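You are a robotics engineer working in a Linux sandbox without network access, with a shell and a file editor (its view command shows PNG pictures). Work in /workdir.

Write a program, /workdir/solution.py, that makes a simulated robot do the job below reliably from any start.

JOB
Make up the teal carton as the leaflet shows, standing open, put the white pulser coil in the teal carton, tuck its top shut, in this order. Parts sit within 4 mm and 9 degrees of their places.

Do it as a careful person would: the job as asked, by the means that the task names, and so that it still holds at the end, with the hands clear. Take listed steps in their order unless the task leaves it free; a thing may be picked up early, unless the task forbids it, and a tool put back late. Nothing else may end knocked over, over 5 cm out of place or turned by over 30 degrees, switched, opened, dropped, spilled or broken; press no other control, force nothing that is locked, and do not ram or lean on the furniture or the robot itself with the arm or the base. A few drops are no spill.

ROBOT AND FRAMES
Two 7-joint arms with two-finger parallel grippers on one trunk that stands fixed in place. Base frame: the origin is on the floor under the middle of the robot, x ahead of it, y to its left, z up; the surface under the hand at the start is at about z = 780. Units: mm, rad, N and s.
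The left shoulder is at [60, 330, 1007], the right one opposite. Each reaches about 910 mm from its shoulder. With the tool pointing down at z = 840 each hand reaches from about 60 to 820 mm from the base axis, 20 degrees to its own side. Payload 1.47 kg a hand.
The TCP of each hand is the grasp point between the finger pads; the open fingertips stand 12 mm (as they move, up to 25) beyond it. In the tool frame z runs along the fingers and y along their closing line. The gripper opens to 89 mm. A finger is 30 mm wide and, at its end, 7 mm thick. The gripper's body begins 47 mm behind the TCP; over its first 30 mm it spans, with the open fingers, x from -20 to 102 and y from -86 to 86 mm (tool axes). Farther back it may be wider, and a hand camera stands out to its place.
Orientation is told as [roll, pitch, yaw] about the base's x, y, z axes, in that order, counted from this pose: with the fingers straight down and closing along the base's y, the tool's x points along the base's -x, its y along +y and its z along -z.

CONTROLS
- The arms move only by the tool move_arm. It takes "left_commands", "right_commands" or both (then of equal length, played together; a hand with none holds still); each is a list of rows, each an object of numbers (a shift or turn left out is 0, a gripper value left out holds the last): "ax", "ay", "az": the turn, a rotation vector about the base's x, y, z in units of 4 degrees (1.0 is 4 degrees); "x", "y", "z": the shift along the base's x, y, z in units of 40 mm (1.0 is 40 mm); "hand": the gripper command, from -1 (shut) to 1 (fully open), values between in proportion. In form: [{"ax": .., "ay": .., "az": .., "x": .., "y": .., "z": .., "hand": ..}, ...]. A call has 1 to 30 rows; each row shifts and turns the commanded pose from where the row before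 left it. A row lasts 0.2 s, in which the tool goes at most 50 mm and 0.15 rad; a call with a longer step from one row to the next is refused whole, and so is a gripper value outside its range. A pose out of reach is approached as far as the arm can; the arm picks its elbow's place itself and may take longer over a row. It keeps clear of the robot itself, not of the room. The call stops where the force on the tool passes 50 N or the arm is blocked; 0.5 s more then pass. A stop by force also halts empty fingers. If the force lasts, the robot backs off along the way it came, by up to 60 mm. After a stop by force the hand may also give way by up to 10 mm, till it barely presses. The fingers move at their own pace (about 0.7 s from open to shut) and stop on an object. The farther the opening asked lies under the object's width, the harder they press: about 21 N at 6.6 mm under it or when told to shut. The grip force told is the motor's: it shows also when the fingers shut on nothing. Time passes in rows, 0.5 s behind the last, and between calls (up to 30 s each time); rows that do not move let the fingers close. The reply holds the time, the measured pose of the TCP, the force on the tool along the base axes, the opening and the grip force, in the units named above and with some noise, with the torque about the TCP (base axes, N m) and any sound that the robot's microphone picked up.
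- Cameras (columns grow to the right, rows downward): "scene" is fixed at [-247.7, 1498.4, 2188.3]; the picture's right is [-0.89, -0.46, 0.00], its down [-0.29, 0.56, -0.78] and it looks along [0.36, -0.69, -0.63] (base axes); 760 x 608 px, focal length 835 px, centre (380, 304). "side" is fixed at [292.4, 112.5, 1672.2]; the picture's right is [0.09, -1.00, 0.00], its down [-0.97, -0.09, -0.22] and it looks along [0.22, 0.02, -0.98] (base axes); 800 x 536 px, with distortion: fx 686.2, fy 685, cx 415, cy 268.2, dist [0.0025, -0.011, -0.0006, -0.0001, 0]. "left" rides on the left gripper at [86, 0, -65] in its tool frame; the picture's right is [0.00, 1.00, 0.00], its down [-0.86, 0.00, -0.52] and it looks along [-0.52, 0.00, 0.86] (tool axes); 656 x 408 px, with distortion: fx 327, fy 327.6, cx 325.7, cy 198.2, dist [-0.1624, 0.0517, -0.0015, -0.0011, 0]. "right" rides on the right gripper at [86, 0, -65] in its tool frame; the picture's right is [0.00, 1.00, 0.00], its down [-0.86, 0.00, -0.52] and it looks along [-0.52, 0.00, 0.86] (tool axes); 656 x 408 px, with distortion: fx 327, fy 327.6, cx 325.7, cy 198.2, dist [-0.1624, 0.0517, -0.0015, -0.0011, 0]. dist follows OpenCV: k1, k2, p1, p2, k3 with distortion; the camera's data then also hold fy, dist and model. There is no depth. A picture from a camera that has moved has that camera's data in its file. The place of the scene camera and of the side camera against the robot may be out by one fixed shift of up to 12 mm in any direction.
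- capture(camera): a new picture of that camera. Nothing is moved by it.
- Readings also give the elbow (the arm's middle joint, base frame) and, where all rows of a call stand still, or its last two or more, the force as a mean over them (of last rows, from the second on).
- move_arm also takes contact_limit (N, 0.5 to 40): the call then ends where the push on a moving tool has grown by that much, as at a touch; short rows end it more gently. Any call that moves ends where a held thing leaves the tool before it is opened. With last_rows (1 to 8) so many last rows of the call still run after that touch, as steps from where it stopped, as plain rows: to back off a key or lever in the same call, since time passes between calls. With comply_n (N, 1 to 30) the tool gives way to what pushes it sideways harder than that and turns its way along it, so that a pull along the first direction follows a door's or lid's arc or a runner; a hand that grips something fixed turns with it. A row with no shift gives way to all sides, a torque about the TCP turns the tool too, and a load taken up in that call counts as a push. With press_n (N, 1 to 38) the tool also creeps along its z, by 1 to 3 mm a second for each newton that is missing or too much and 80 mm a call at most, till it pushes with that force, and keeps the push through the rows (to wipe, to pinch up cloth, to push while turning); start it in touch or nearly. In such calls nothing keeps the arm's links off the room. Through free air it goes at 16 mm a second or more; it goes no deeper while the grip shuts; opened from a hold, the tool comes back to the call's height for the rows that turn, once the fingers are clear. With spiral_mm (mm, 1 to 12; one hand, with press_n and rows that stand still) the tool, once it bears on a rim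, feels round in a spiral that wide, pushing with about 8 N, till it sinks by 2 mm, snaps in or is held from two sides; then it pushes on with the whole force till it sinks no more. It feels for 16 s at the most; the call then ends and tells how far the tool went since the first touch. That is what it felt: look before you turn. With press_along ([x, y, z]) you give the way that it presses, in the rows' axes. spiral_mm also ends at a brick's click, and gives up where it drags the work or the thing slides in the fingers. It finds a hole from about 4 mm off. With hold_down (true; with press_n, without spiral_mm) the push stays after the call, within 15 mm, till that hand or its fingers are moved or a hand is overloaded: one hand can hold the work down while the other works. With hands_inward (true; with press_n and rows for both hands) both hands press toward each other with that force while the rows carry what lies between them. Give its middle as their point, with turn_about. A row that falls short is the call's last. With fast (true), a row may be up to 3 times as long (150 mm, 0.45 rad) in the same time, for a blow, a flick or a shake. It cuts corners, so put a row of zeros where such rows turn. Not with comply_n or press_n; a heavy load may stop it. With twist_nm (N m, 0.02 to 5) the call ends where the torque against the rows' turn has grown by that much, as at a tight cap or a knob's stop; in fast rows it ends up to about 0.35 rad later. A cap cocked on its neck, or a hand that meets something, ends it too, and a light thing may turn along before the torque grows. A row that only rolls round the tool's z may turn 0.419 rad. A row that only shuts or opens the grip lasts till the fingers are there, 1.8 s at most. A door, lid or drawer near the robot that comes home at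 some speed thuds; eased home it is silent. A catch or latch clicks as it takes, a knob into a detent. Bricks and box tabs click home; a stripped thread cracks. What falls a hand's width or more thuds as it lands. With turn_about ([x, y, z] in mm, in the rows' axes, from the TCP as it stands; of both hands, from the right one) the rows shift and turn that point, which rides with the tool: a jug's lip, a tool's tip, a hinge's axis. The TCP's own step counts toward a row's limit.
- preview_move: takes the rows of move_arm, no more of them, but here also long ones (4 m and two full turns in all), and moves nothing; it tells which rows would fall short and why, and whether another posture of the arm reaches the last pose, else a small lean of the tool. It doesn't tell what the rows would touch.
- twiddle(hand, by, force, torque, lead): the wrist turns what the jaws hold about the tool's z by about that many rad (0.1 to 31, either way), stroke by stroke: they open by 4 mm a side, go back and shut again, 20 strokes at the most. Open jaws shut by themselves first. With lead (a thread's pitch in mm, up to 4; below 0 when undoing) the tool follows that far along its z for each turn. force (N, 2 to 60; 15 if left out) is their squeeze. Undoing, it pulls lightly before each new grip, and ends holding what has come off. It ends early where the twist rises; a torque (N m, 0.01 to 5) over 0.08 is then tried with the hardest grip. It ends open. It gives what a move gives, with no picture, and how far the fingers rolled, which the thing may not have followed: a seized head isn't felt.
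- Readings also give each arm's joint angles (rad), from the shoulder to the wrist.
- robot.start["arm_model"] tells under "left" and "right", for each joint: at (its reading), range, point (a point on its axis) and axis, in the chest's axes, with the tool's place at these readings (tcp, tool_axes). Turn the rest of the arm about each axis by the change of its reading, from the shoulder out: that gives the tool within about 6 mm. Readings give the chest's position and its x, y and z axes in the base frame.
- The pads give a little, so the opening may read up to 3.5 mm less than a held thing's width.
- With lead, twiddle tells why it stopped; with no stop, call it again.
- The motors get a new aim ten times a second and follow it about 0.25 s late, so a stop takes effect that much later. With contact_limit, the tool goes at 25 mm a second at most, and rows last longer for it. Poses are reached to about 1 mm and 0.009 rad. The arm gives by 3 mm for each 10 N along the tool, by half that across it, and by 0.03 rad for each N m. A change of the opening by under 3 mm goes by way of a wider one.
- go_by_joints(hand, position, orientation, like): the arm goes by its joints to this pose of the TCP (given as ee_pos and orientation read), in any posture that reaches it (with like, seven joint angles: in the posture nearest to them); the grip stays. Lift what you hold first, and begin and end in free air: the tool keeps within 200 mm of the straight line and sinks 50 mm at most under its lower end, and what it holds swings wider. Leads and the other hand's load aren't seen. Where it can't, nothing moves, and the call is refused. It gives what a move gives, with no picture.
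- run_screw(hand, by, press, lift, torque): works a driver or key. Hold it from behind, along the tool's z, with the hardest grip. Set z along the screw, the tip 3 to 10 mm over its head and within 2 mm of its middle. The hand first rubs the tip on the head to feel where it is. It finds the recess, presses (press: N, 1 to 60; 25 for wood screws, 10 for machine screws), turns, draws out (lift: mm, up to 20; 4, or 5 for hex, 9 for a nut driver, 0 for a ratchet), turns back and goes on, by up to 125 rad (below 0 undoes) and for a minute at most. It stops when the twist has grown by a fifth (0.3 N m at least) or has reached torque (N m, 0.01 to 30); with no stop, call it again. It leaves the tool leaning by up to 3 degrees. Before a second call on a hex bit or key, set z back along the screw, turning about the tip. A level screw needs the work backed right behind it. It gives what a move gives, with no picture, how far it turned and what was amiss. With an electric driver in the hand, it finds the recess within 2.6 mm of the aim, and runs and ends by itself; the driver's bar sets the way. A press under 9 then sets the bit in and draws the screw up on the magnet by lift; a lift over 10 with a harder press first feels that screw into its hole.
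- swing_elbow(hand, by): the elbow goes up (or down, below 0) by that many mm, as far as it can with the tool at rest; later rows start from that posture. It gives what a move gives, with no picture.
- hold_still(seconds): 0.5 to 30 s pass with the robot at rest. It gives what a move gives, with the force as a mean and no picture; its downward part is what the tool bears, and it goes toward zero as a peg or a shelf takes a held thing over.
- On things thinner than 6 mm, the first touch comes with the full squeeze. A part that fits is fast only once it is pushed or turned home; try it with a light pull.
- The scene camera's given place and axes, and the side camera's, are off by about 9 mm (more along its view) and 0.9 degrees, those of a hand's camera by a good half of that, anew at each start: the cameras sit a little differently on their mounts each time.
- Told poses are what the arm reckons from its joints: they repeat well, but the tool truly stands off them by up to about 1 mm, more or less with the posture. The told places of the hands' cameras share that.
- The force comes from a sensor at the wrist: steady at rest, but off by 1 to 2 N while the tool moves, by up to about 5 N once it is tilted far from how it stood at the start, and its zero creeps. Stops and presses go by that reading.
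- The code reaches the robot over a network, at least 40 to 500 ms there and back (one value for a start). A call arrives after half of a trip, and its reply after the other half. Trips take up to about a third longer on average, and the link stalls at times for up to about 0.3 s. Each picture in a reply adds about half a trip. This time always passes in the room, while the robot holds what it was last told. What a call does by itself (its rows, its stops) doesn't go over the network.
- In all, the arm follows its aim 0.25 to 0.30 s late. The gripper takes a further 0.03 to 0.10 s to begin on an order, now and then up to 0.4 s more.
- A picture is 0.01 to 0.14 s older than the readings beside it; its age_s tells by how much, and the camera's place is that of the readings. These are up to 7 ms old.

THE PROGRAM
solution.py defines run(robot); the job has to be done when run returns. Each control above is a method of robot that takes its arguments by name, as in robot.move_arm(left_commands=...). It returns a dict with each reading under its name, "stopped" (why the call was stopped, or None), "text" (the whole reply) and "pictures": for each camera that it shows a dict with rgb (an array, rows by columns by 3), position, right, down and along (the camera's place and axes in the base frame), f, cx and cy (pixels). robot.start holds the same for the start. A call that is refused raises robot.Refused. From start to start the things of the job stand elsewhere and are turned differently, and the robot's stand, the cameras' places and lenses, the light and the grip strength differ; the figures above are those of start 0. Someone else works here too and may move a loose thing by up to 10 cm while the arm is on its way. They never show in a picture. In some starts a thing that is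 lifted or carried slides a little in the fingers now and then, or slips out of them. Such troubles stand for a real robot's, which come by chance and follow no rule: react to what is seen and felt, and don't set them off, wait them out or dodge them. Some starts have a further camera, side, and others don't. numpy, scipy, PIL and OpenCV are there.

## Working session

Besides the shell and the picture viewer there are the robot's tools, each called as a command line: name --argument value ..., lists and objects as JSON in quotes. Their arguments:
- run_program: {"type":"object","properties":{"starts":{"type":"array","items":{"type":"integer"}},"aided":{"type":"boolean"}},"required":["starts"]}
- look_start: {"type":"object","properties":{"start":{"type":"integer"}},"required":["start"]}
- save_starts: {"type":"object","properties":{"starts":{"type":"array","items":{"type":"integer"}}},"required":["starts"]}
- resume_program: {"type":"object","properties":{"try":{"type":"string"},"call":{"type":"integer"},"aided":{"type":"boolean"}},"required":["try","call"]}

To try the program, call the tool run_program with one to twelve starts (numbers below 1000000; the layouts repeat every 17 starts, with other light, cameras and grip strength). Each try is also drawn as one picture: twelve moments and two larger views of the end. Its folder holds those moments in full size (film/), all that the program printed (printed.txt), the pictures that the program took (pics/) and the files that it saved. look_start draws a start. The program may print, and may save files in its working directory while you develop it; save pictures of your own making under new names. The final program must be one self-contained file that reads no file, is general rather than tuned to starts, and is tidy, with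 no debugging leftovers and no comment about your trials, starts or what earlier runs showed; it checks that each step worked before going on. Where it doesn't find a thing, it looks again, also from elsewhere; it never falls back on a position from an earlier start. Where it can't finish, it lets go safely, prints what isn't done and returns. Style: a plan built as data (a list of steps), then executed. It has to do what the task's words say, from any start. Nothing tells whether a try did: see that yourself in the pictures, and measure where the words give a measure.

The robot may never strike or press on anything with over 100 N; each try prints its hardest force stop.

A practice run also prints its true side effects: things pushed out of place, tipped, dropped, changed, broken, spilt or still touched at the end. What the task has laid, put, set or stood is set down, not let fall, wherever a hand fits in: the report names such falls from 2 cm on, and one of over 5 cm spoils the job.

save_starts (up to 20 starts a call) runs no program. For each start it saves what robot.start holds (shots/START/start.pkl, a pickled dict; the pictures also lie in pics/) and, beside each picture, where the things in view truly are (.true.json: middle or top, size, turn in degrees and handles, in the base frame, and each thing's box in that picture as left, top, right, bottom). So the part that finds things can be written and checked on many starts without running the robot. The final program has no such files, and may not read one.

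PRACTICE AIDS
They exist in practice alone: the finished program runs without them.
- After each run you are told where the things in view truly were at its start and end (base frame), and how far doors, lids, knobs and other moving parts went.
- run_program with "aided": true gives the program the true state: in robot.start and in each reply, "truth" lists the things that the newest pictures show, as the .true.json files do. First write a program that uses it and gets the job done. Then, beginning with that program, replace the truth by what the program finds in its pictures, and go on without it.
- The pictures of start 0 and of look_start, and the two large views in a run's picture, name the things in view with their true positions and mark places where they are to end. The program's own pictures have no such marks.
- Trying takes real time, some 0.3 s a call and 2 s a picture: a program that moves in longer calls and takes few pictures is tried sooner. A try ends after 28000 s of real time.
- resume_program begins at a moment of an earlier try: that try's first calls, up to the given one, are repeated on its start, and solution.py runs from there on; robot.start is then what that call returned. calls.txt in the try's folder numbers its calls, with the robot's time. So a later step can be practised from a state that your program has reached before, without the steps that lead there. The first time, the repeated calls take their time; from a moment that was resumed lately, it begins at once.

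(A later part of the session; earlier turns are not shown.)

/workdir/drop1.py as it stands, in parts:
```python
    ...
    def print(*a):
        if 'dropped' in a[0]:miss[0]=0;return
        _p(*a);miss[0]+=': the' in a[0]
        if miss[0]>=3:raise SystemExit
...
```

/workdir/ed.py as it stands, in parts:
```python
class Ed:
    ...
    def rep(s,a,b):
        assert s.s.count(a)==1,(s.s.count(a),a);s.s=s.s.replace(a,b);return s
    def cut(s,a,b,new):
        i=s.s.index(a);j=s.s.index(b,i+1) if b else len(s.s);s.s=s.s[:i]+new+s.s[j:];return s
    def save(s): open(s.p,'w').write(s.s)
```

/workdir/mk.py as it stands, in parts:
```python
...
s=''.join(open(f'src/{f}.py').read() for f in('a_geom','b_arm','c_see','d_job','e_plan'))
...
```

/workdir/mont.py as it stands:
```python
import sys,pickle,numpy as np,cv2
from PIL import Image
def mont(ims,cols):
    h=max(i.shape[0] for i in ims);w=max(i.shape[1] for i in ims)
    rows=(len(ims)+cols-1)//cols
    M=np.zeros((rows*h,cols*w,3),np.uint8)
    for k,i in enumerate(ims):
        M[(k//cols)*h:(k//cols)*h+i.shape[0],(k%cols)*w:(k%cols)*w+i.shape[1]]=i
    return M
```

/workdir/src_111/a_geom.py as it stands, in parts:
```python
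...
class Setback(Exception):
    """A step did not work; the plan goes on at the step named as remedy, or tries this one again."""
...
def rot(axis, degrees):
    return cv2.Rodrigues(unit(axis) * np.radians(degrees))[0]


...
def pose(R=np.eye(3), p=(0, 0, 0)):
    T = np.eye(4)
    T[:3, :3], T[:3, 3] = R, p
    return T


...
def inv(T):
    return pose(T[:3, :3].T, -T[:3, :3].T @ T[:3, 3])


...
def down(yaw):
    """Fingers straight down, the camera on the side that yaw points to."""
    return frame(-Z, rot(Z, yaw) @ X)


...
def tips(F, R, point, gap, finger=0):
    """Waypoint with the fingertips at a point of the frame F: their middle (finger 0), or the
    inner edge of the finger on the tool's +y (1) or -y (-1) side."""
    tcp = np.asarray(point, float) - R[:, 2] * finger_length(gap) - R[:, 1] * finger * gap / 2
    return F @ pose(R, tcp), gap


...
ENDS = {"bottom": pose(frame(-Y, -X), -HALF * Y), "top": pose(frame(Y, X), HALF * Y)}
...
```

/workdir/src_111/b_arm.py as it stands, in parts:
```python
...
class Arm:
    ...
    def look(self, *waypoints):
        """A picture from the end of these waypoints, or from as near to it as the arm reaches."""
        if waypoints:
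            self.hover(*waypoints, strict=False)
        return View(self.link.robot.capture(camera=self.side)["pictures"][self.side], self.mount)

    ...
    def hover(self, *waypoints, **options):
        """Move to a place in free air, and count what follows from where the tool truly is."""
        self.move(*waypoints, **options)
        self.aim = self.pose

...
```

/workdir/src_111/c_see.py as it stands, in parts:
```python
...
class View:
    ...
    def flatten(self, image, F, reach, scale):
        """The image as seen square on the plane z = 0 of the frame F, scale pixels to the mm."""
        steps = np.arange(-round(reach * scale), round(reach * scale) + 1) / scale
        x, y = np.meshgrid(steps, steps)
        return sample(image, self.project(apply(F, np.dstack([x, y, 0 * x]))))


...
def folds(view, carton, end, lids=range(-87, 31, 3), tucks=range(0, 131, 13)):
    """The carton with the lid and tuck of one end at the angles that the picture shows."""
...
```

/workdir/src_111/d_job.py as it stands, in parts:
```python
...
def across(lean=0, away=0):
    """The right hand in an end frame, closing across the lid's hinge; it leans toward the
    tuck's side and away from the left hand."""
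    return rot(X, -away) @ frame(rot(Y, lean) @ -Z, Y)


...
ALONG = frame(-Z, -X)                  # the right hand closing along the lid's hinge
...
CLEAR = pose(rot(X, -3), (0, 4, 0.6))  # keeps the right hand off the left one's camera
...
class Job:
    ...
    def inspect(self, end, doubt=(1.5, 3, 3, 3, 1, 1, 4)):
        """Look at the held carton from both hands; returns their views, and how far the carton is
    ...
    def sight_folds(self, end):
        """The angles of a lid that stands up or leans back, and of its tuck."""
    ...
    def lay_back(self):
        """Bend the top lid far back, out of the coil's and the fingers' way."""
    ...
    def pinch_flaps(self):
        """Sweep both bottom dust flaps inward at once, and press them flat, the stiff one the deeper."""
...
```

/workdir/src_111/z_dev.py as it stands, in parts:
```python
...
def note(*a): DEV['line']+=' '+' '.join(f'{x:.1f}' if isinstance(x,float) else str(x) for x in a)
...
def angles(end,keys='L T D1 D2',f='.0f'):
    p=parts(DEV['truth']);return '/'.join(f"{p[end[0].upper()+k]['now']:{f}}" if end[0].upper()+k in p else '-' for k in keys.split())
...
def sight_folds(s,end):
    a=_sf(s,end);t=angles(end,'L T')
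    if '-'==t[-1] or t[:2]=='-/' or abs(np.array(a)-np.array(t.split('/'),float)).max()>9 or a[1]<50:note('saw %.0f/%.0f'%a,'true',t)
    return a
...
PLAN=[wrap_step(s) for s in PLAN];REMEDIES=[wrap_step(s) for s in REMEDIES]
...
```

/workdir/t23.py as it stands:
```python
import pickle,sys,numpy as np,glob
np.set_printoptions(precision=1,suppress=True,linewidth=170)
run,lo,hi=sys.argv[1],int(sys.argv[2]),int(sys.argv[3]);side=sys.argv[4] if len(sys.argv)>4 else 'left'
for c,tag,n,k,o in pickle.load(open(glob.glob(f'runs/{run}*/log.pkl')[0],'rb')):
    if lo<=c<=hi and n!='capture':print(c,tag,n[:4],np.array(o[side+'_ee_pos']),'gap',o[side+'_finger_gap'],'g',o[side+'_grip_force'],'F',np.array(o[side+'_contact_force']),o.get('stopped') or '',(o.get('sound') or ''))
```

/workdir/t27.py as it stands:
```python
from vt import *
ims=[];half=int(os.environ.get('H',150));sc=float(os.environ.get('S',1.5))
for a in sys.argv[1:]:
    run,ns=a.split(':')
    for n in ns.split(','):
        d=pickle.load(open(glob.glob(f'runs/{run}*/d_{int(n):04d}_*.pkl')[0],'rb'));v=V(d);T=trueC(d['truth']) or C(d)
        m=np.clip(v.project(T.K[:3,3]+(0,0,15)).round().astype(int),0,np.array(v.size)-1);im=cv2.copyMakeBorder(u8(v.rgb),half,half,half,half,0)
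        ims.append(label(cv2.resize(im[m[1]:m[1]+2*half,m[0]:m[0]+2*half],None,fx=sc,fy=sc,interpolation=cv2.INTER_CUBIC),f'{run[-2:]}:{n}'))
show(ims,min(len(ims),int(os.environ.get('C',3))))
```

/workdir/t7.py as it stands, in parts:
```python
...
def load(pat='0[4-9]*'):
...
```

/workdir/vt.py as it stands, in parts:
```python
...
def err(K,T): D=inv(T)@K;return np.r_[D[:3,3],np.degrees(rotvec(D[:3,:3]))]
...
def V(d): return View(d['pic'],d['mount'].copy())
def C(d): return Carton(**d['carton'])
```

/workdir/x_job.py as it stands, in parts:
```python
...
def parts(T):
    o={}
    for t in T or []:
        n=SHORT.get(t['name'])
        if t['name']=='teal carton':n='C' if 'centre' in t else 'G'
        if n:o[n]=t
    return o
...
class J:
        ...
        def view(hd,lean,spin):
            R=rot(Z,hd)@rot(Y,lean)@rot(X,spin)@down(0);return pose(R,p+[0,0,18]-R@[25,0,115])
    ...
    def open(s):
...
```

```bash
cd /workdir && cat > t58.py <<'EOF'
from vt import *
def P(L,s):return pose(Rotation.from_euler('xyz',L[s+'_orientation']).as_matrix()@down(180),L[s+'_ee_pos'])
for r in sorted(sum((glob.glob(f'runs/{a}*') for a in sys.argv[1:]),[])):
    st=sorted(glob.glob(r+'/state_*lay_back.pkl'))
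    if not st or not os.path.exists(r+'/log.pkl'):continue
    c0,_,S,_=pickle.load(open(st[0],'rb'));log=pickle.load(open(r+'/log.pkl','rb'));L={x[0]:x[4] for x in log}
    held=P(L[c0-1],'left')@inv(S['grip'])@ENDS['top']
    m={}
    for c,tag,n,k,o in log:
        if n=='move_arm' and tag in('creaset','lay_back','widen','tuckt','push_flaps'):
            f=np.linalg.norm(o['left_moment'])
            if f>.2:m[tag]=max(m.get(tag,0),round(float(f),2))
    print(r[5:8],r[-2:],'E-held',err(S['E'],held),m)
EOF
python3 t58.py 106 112 09; H=150 S=1.0 C=4 python3 t27.py 112_start79:73,75,84,94,96,103 112_start80:81,88
```

```text
095 53 E-held [ 0.5  0.8  1.3 -0.1  0.1 -0.1] {}
095 54 E-held [ 0.3  0.8  0.3 -0.9 -0.  -0.5] {}
095 55 E-held [-0.1  5.1 -1.5 -3.7 -0.   0.7] {}
095 56 E-held [ 0.8  0.2 -0.9 -0.9 -0.2 -1.6] {}
095 57 E-held [0.7 0.  1.2 0.9 0.  0.1] {}
096 52 E-held [ 1.4  0.4 -2.8 -0.5  0.  -2.5] {}
106 66 E-held [ 0.2  0.8 -0.3  0.1  0.1  1. ] {}
106 67 E-held [ 0.4  0.6  0.4  0.1 -0.3 -0.4] {}
106 68 E-held [0.  0.5 0.5 0.  0.6 1.4] {'creaset': 0.22, 'lay_back': 0.25, 'widen': 0.27, 'push_flaps': 0.25, 'tuckt': 0.27}
106 69 E-held [ 0.5  2.9  2.2 -1.7 -0.4 -1.1] {'creaset': 0.2}
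106 70 E-held [ 0.1  1.2  1.6  0.  -0.  -0.2] {'creaset': 0.31, 'lay_back': 0.3, 'widen': 0.26, 'push_flaps': 0.29, 'tuckt': 0.32}
106 71 E-held [ 0.2  1.4  3.  -0.7 -0.2  1.1] {}
106 72 E-held [-0.1  1.8 -1.2 -1.6 -0.  -0.3] {}
106 73 E-held [-0.6  1.6 -0.4 -1.3 -0.1 -0.2] {}
112 74 E-held [ 0.7  2.7  1.6 -0.6 -0.3 -1. ] {}
112 75 E-held [-0.4  1.5  0.7 -0.  -0.3  0.2] {'creaset': 0.67, 'lay_back': 0.64, 'widen': 0.64, 'push_flaps': 0.64, 'tuckt': 0.67}
112 76 E-held [-0.2 -0.  -2.3  0.6 -0.2 -0.3] {}
112 77 E-held [-0.4  2.1  1.7 -0.9  0.1  0.5] {}
112 78 E-held [ 0.4  2.3  3.1 -0.4  0.1 -0.9] {}
112 79 E-held [ 0.3  1.7 -1.2 -1.3 -0.3 -1.2] {'creaset': 0.22, 'lay_back': 0.25, 'widen': 0.25, 'push_flaps': 0.24, 'tuckt': 0.24}
112 80 E-held [-0.2 -1.7 -0.5  3.5  0.2  0.7] {'lay_back': 1.25}
112 81 E-held [ 0.2  0.4 -1.  -0.2 -0.3  1.2] {'creaset': 0.25, 'lay_back': 0.25, 'widen': 0.25, 'push_flaps': 0.21, 'tuckt': 0.21}Traceback (most recent call last):
  File "/workdir/t27.py", line 6, in <module>
    d=pickle.load(open(glob.glob(f'runs/{run}*/d_{int(n):04d}_*.pkl')[0],'rb'));v=V(d);T=trueC(d['truth']) or C(d)
                       ~~~~~~~~~~~~~~~~~~~~~~~~~~~~~~~~~~~~~~~~~~~~~~^^^
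IndexError: list index out of range
```

```bash
cd /workdir && ls runs/112_start80 | grep pinch; H=150 S=1.0 C=4 python3 t27.py 112_start79:73,75,84,94,96,103 112_start74:75,82; python3 t23.py 112_start79 65 76 right | cut -c1-150
```

```text
d_0102_pinch_flaps.pkl
d_0109_pinch_flaps.pkl
state_0100_pinch_flaps.pkl
66 creaseb move [ 544.7   26.6 1067.6] gap 55.9 g 0.1 F [ 0.1  0.3 -0.1]  
67 creaseb move [ 544.9   28.2 1039.7] gap 55.9 g 0.1 F [0.1 0.2 0.1]  
68 creaseb move [ 544.8   28.3 1039.6] gap 6.5 g 0.0 F [ 0.1  0.4 -0.2]  
69 creaseb move [ 566.9   37.9 1014. ] gap 6.5 g 0.2 F [ 0.   0.7 -0.1]  
70 creaseb move [ 566.9   37.5 1013.7] gap 16.5 g 0.1 F [ 0.1  0.6 -0.1]  
71 creaseb move [ 544.7   27.3 1057.1] gap 16.5 g 0.0 F [-0.1  0.5 -0.3]  
72 creaseb move [ 561.3   48.7 1080.4] gap 16.5 g 0.1 F [ 0.3  0.7 -0.3]  
74 creaseb move [ 565.3   50.1 1079.7] gap 16.5 g 0.1 F [ 0.5  0.5 -0.4]  
76 creaseb move [ 565.1   50.2 1080.2] gap 16.5 g 0.1 F [ 0.2  0.6 -0.2]  
```

View /workdir/v/a.png

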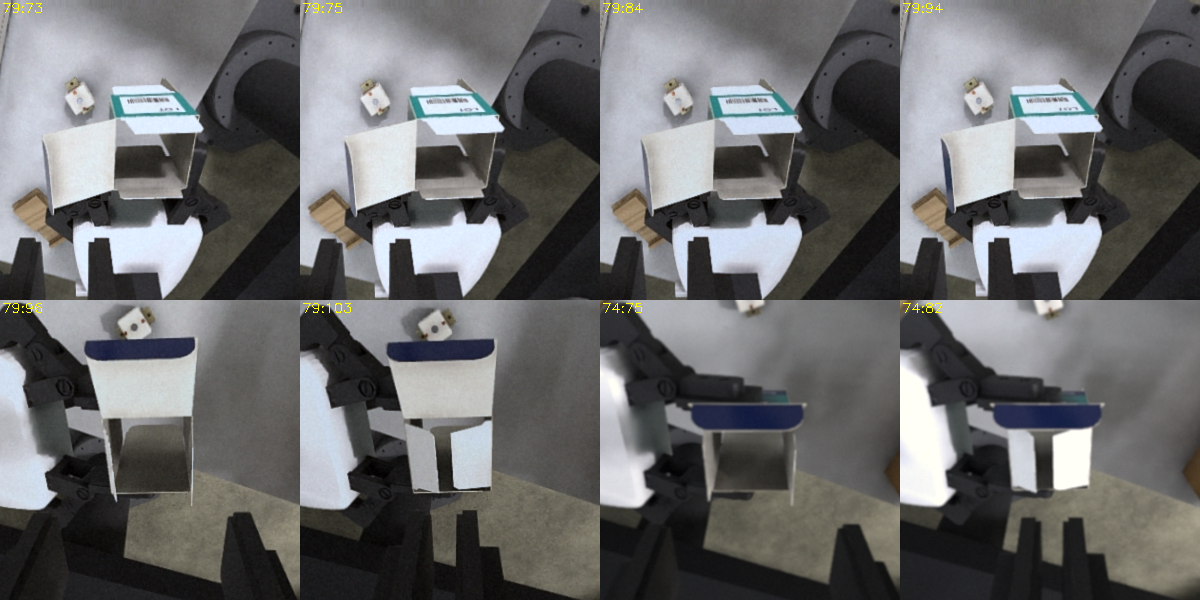

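```bash
cd /workdir && cat > t59.py <<'EOF'
from vt import *
for r in sorted(glob.glob('runs/112*')):
    S=pickle.load(open(sorted(glob.glob(r+'/state_*pinch_flaps.pkl'))[0],'rb'))[2];o=[]
    for f in sorted(glob.glob(r+'/d_*pinch_flaps.pkl')):
        d=pickle.load(open(f,'rb'));v=V(d);p=parts(d['truth'])
        b=v.flatten(v.rgb.mean(2)+15,S['E']@pose(p=(8,0,4)),16,1)[:,10:23].mean(1)
        c=folds(v,C(d),'bottom').bottom
        o.append(f"{min(b[1:6].mean(),b[-6:-1].mean())/b[7:-7].min():.2f} D{p['BD1']['now']:.0f}/{p['BD2']['now']:.0f} saw {c[0]:.0f}/{c[1]:.0f} true {p['BL']['now']:.0f}/{p['BT']['now']:.0f}")
    print(r[-2:],*o,b[::3].round().astype(int),sep=' | ')
D=[]
for r in sorted(sum((glob.glob(f'runs/{a}*') for a in ('06','07','09','10')),[])):
    fs=sorted(glob.glob(r+'/d_*tuckb.pkl'))
    if len(fs)>2 and glob.glob(r+'/state_*pinch_flaps.pkl'):
        p=parts(pickle.load(open(fs[1],'rb'))['truth'])
        if 'BD1' in p and 'BD2' in p:D.append((round(p['BD1']['now']),round(p['BD2']['now'])))
print(len(D),np.sort(np.array(D),0)[[0,1,2,len(D)//2,-3,-2,-1]].T)
EOF
python3 t59.py
```

```text
74 | 0.95 D3/2 saw -36/117 true -28/53 | 4.20 D43/73 saw -36/118 true -28/53 | [231 230 148  56  56  92 270 270 270 270 270]
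75 | 0.98 D2/1 saw -34/126 true -33/78 | 5.31 D47/81 saw -33/125 true -32/78 | [113 113 113  24  24  21 137 139 143 145 143]
76 | 1.06 D3/24 saw -27/57 true -29/65 | 4.88 D50/84 saw -27/55 true -29/65 | [219 218 214 179  42  40 179 179 178 175 174]
77 | 1.03 D1/1 saw -30/117 true -24/46 | 4.68 D46/78 saw -87/0 true -24/46 | [176 176 176  38  39  42 207 204 208 205 206]
78 | 1.00 D1/1 saw -27/48 true -25/50 | 5.72 D46/78 saw -27/137 true -26/50 | [255 256 256  45  46  43 248 252 248 244 243]
79 | 1.02 D16/3 saw -60/81 true -62/86 | 4.45 D49/83 saw -59/81 true -62/86 | [186 187 186 160  44  44 217 223 223 223 222]
80 | 1.00 D3/18 saw -32/124 true -31/74 | 6.84 D53/89 saw -33/90 true -31/74 | [270 270 270 270  42  39 239 253 263 266 264]
81 | 0.96 D0/10 saw -24/40 true -27/59 | 5.11 D49/84 saw -27/61 true -27/59 | [249 248 247 218  52  51 248 250 247 245 245]
38 [[44 45 46 50 55 55 55]
 [76 78 80 88 98 98 99]]
```

```bash
cd /workdir && cat > e10.py <<'EOF'
from ed import Ed
Ed('c_see').rep('''def patches(view, height):''','''def flaps_meet(view, E):
    """Tells whether two folded dust flaps lie bright on either side of a dark slit."""
    light = view.flatten(view.rgb.mean(2) + 15, E @ pose(p=(8, 0, 4)), 16, 1)[:, 10:23].mean(1)
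    return min(light[1:6].mean(), light[-6:-1].mean()) > 1.8 * light[7:-7].min()


def patches(view, height):''').save()
e=Ed('d_job')
e.cut('''        for lean, x in ((0, -45), (-20, -85)):''','''    def lay_back(self):''','''        arm, above = self.right, tips(self.E @ CLEAR, across(), (-45, -15, 85), 16)
        self.carton = folds(arm.look(above), self.carton, end)
        if getattr(self.carton, end)[1] < 35:      # from above, the tuck may be seen edge on
            self.carton = folds(arm.look(tips(self.E, ALONG, (3, 0, 100), 16)), self.carton, end)
            arm.hover(above, strict=False)
        return getattr(self.carton, end)[:2]

''')
e.rep('''        arm.hover(tips(E, ALONG, (3, 0, 65), 8), step=15)
''','''        arm.hover(tips(E, ALONG, (3, 0, 65), 8), step=15)
        if not flaps_meet(arm.look(), E):
            raise Setback("the dust flaps are not folded")
''')
e.rep('''            raise Setback("the carton has slid in the fingers")
''','''            raise Setback("the carton has slid in the fingers")
        self.E = self.E @ pose(rot(X, -max(turn[0] + off[2] / 2, 0)))   # if it leans toward the left hand's camera
''')
e.save()
EOF
python3 e10.py && sed -n '/def sight_folds/,/def lay_back/p' src/d_job.py && cat > probe13.py <<'EOF'

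def hook():
    i=[s.name for s in PLAN].index("widen the opening");old=PLAN[i].action
    def widen(job):
        old(job);note(angles('top'),'seen',np.array(job.sight_folds('top')),angles('top'))
    PLAN[i]=PLAN[i]._replace(action=widen)
    i=[s.name for s in PLAN].index("crease the top tuck");old2=PLAN[i].action
    def crease(job,end):
        _, off, turn = job.inspect("top");note(off,turn)
        job.E = job.E @ pose(rot(X, -max(turn[0] + off[2] / 2, 0)));old2(job,end)
    PLAN[i]=PLAN[i]._replace(action=crease)
EOF
./mk.py resume=112_start80:creaset extra=probe13.py STOP=centre_coil
```

```text
    def sight_folds(self, end):
        """The angles of a lid that stands up or leans back, and of its tuck."""
        arm, above = self.right, tips(self.E @ CLEAR, across(), (-45, -15, 85), 16)
        self.carton = folds(arm.look(above), self.carton, end)
        if getattr(self.carton, end)[1] < 35:      # from above, the tuck may be seen edge on
            self.carton = folds(arm.look(tips(self.E, ALONG, (3, 0, 100), 16)), self.carton, end)
            arm.hover(above, strict=False)
        return getattr(self.carton, end)[:2]

    def lay_back(self):
runs/112_start80/state_0149_creaset.pkl call 149
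```

resume_program --try "112_start80" --call 149 --aided true

```text
start 80: the program ran to its end; ended at 349 s after 82 calls; force stops 0; side effects: none; picture: runs/113_start80/film.png
truly, at the start (base frame, mm): white pulser coil middle [489.0, -49.0, 790.0], turned 49.0 degrees; teal carton top [577.0, 66.0, 819.0], turned -156.0 degrees; back box flap middle [565.0, -344.0, 915.0], turned to -18.0 degrees (shut 90.0, open -18.0); top tuck middle [499.0, 132.0, 802.0], turned to 0.0 degrees (shut 90.0, open 0.0); top lid middle [511.0, 107.0, 802.0], turned to 0.0 degrees (shut 90.0, open 0.0); bottom label-side dust flap middle [541.0, 36.0, 799.0], turned to -0.0 degrees (shut 90.0, open 0.0); left box flap middle [456.0, -430.0, 912.0], turned to -18.0 degrees (shut 90.0, open -18.0); carton panel middle [529.0, 66.0, 802.0], turned to 6.0 degrees (shut 0.0, open 90.0); side panel middle [529.0, 66.0, 799.0], turned to 6.0 degrees (shut 0.0, open 90.0); top far-side dust flap middle [555.0, 113.0, 800.0], turned to 0.0 degrees (shut 90.0, open 0.0); sealed carton middle [495.0, -383.0, 850.0], turned 0.0 degrees; carton panel middle [569.0, 85.0, 800.0], turned to 6.0 degrees (shut 0.0, open 90.0); bottom tuck middle [599.0, 19.0, 796.0], turned to -0.0 degrees (shut 90.0, open 0.0); bottom lid middle [587.0, 44.0, 796.0], turned to -0.0 degrees (shut 90.0, open 0.0); bottom far-side dust flap middle [583.0, 56.0, 799.0], turned to 0.0 degrees (shut 90.0, open 0.0); blank rest middle [552.0, 77.0, 789.0], turned -66.0 degrees
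truly, at the end (base frame, mm): teal carton middle [534.0, -133.0, 803.0], turned -97.0 degrees; white pulser coil middle [557.0, -137.0, 792.0], turned -92.0 degrees; teal carton top [556.0, -136.0, 783.0], turned -97.0 degrees; top label-side dust flap middle [551.0, -166.0, 832.0], turned to -45.3 degrees (shut 90.0, open 0.0); top far-side dust flap middle [560.0, -118.0, 835.0], turned to 17.9 degrees (shut 90.0, open 0.0); top tuck middle [619.0, -145.0, 848.0], turned to 65.2 degrees (shut 90.0, open 0.0); top lid middle [599.0, -142.0, 833.0], turned to -68.8 degrees (shut 90.0, open 0.0); side panel middle [554.0, -159.0, 803.0], turned to 89.8 degrees (shut 0.0, open 90.0); carton panel middle [579.0, -139.0, 803.0], turned to 89.8 degrees (shut 0.0, open 90.0); carton panel middle [559.0, -114.0, 803.0], turned to 89.8 degrees (shut 0.0, open 90.0); blank rest middle [552.0, 76.0, 789.0], turned -66.0 degrees; bottom tuck middle [576.0, -139.0, 787.0], turned to 99.4 degrees (shut 90.0, open 0.0); bottom label-side dust flap middle [556.0, -148.0, 781.0], turned to 89.6 degrees (shut 90.0, open 0.0); bottom lid middle [556.0, -136.0, 780.0], turned to 90.0 degrees (shut 90.0, open 0.0); bottom far-side dust flap middle [557.0, -125.0, 781.0], turned to 89.3 degrees (shut 90.0, open 0.0); carton leaflet middle [742.0, -74.0, 913.0], turned -91.0 degrees
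truly, parts that move: back box flap turns from 90 (shut) to -18 (open) degrees: -18 at the start, -18 to -18 on the way, -18 at the end; top tuck turns from 90 (shut) to 0 (open) degrees: 0 at the start, -0.2 to 80.2 on the way, 65.2 at the end; top lid turns from 90 (shut) to 0 (open) degrees: 0 at the start, -91 to 8.5 on the way, -68.8 at the end; bottom label-side dust flap turns from 90 (shut) to 0 (open) degrees: -0 at the start, -0 to 100 on the way, 89.6 at the end; left box flap turns from 90 (shut) to -18 (open) degrees: -18 at the start, -18 to -18 on the way, -18 at the end; carton panel turns from 0 (shut) to 90 (open) degrees: 6 at the start, 6 to 6 on the way, 6 at the end; side panel turns from 0 (shut) to 90 (open) degrees: 6 at the start, 6 to 132.3 on the way, 89.8 at the end; top far-side dust flap turns from 90 (shut) to 0 (open) degrees: 0 at the start, 0 to 17.9 on the way, 17.9 at the end
149 creaset: [-0.6 -0.8  0.4] [ 3.5  0.6 -0.1]
168 widen: saw -87/0 true -67/65 -67/65/18/-45 seen [-87   0] -67/65/18/-45
put the coil in: the right hand has lost its load
218 put_coil: [-0.5 -0.4] 5.0
226 centre_coil: [-0.5 -0.4] 5.0 seen [-0.6  0.4] 4.0
calls 231 t 349
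```

```bash
cd /workdir && sed -i 's/tips(self.E, ALONG, (3, 0, 100), 16)/tips(self.E, ALONG, (-35, 0, 100), 16)/' src/d_job.py && cat > probe13.py <<'EOF'

def hook():
    i=[s.name for s in PLAN].index("widen the opening");old=PLAN[i].action
    def widen(job):
        old(job);c=job.carton;note('seen',np.array(job.sight_folds('top')),angles('top'));job.carton=c
        job.right.hover(tips(job.E, across(), (2, 8, 65), 16))
    PLAN[i]=PLAN[i]._replace(action=widen)
EOF
sed -i "s/if '-'==t\[-1\] or t\[:2\]=='-\/' or abs(np.array(a)-np.array(t.split('\/'),float)).max()>9 or a\[1\]<50:/if DEV['tag']!='widen' and ('-'==t[-1] or t[:2]=='-\/' or abs(np.array(a)-np.array(t.split('\/'),float)).max()>9 or a[1]<42):/" src/z_dev.py && ./mk.py extra=probe13.py
```

```text
(no output)
```

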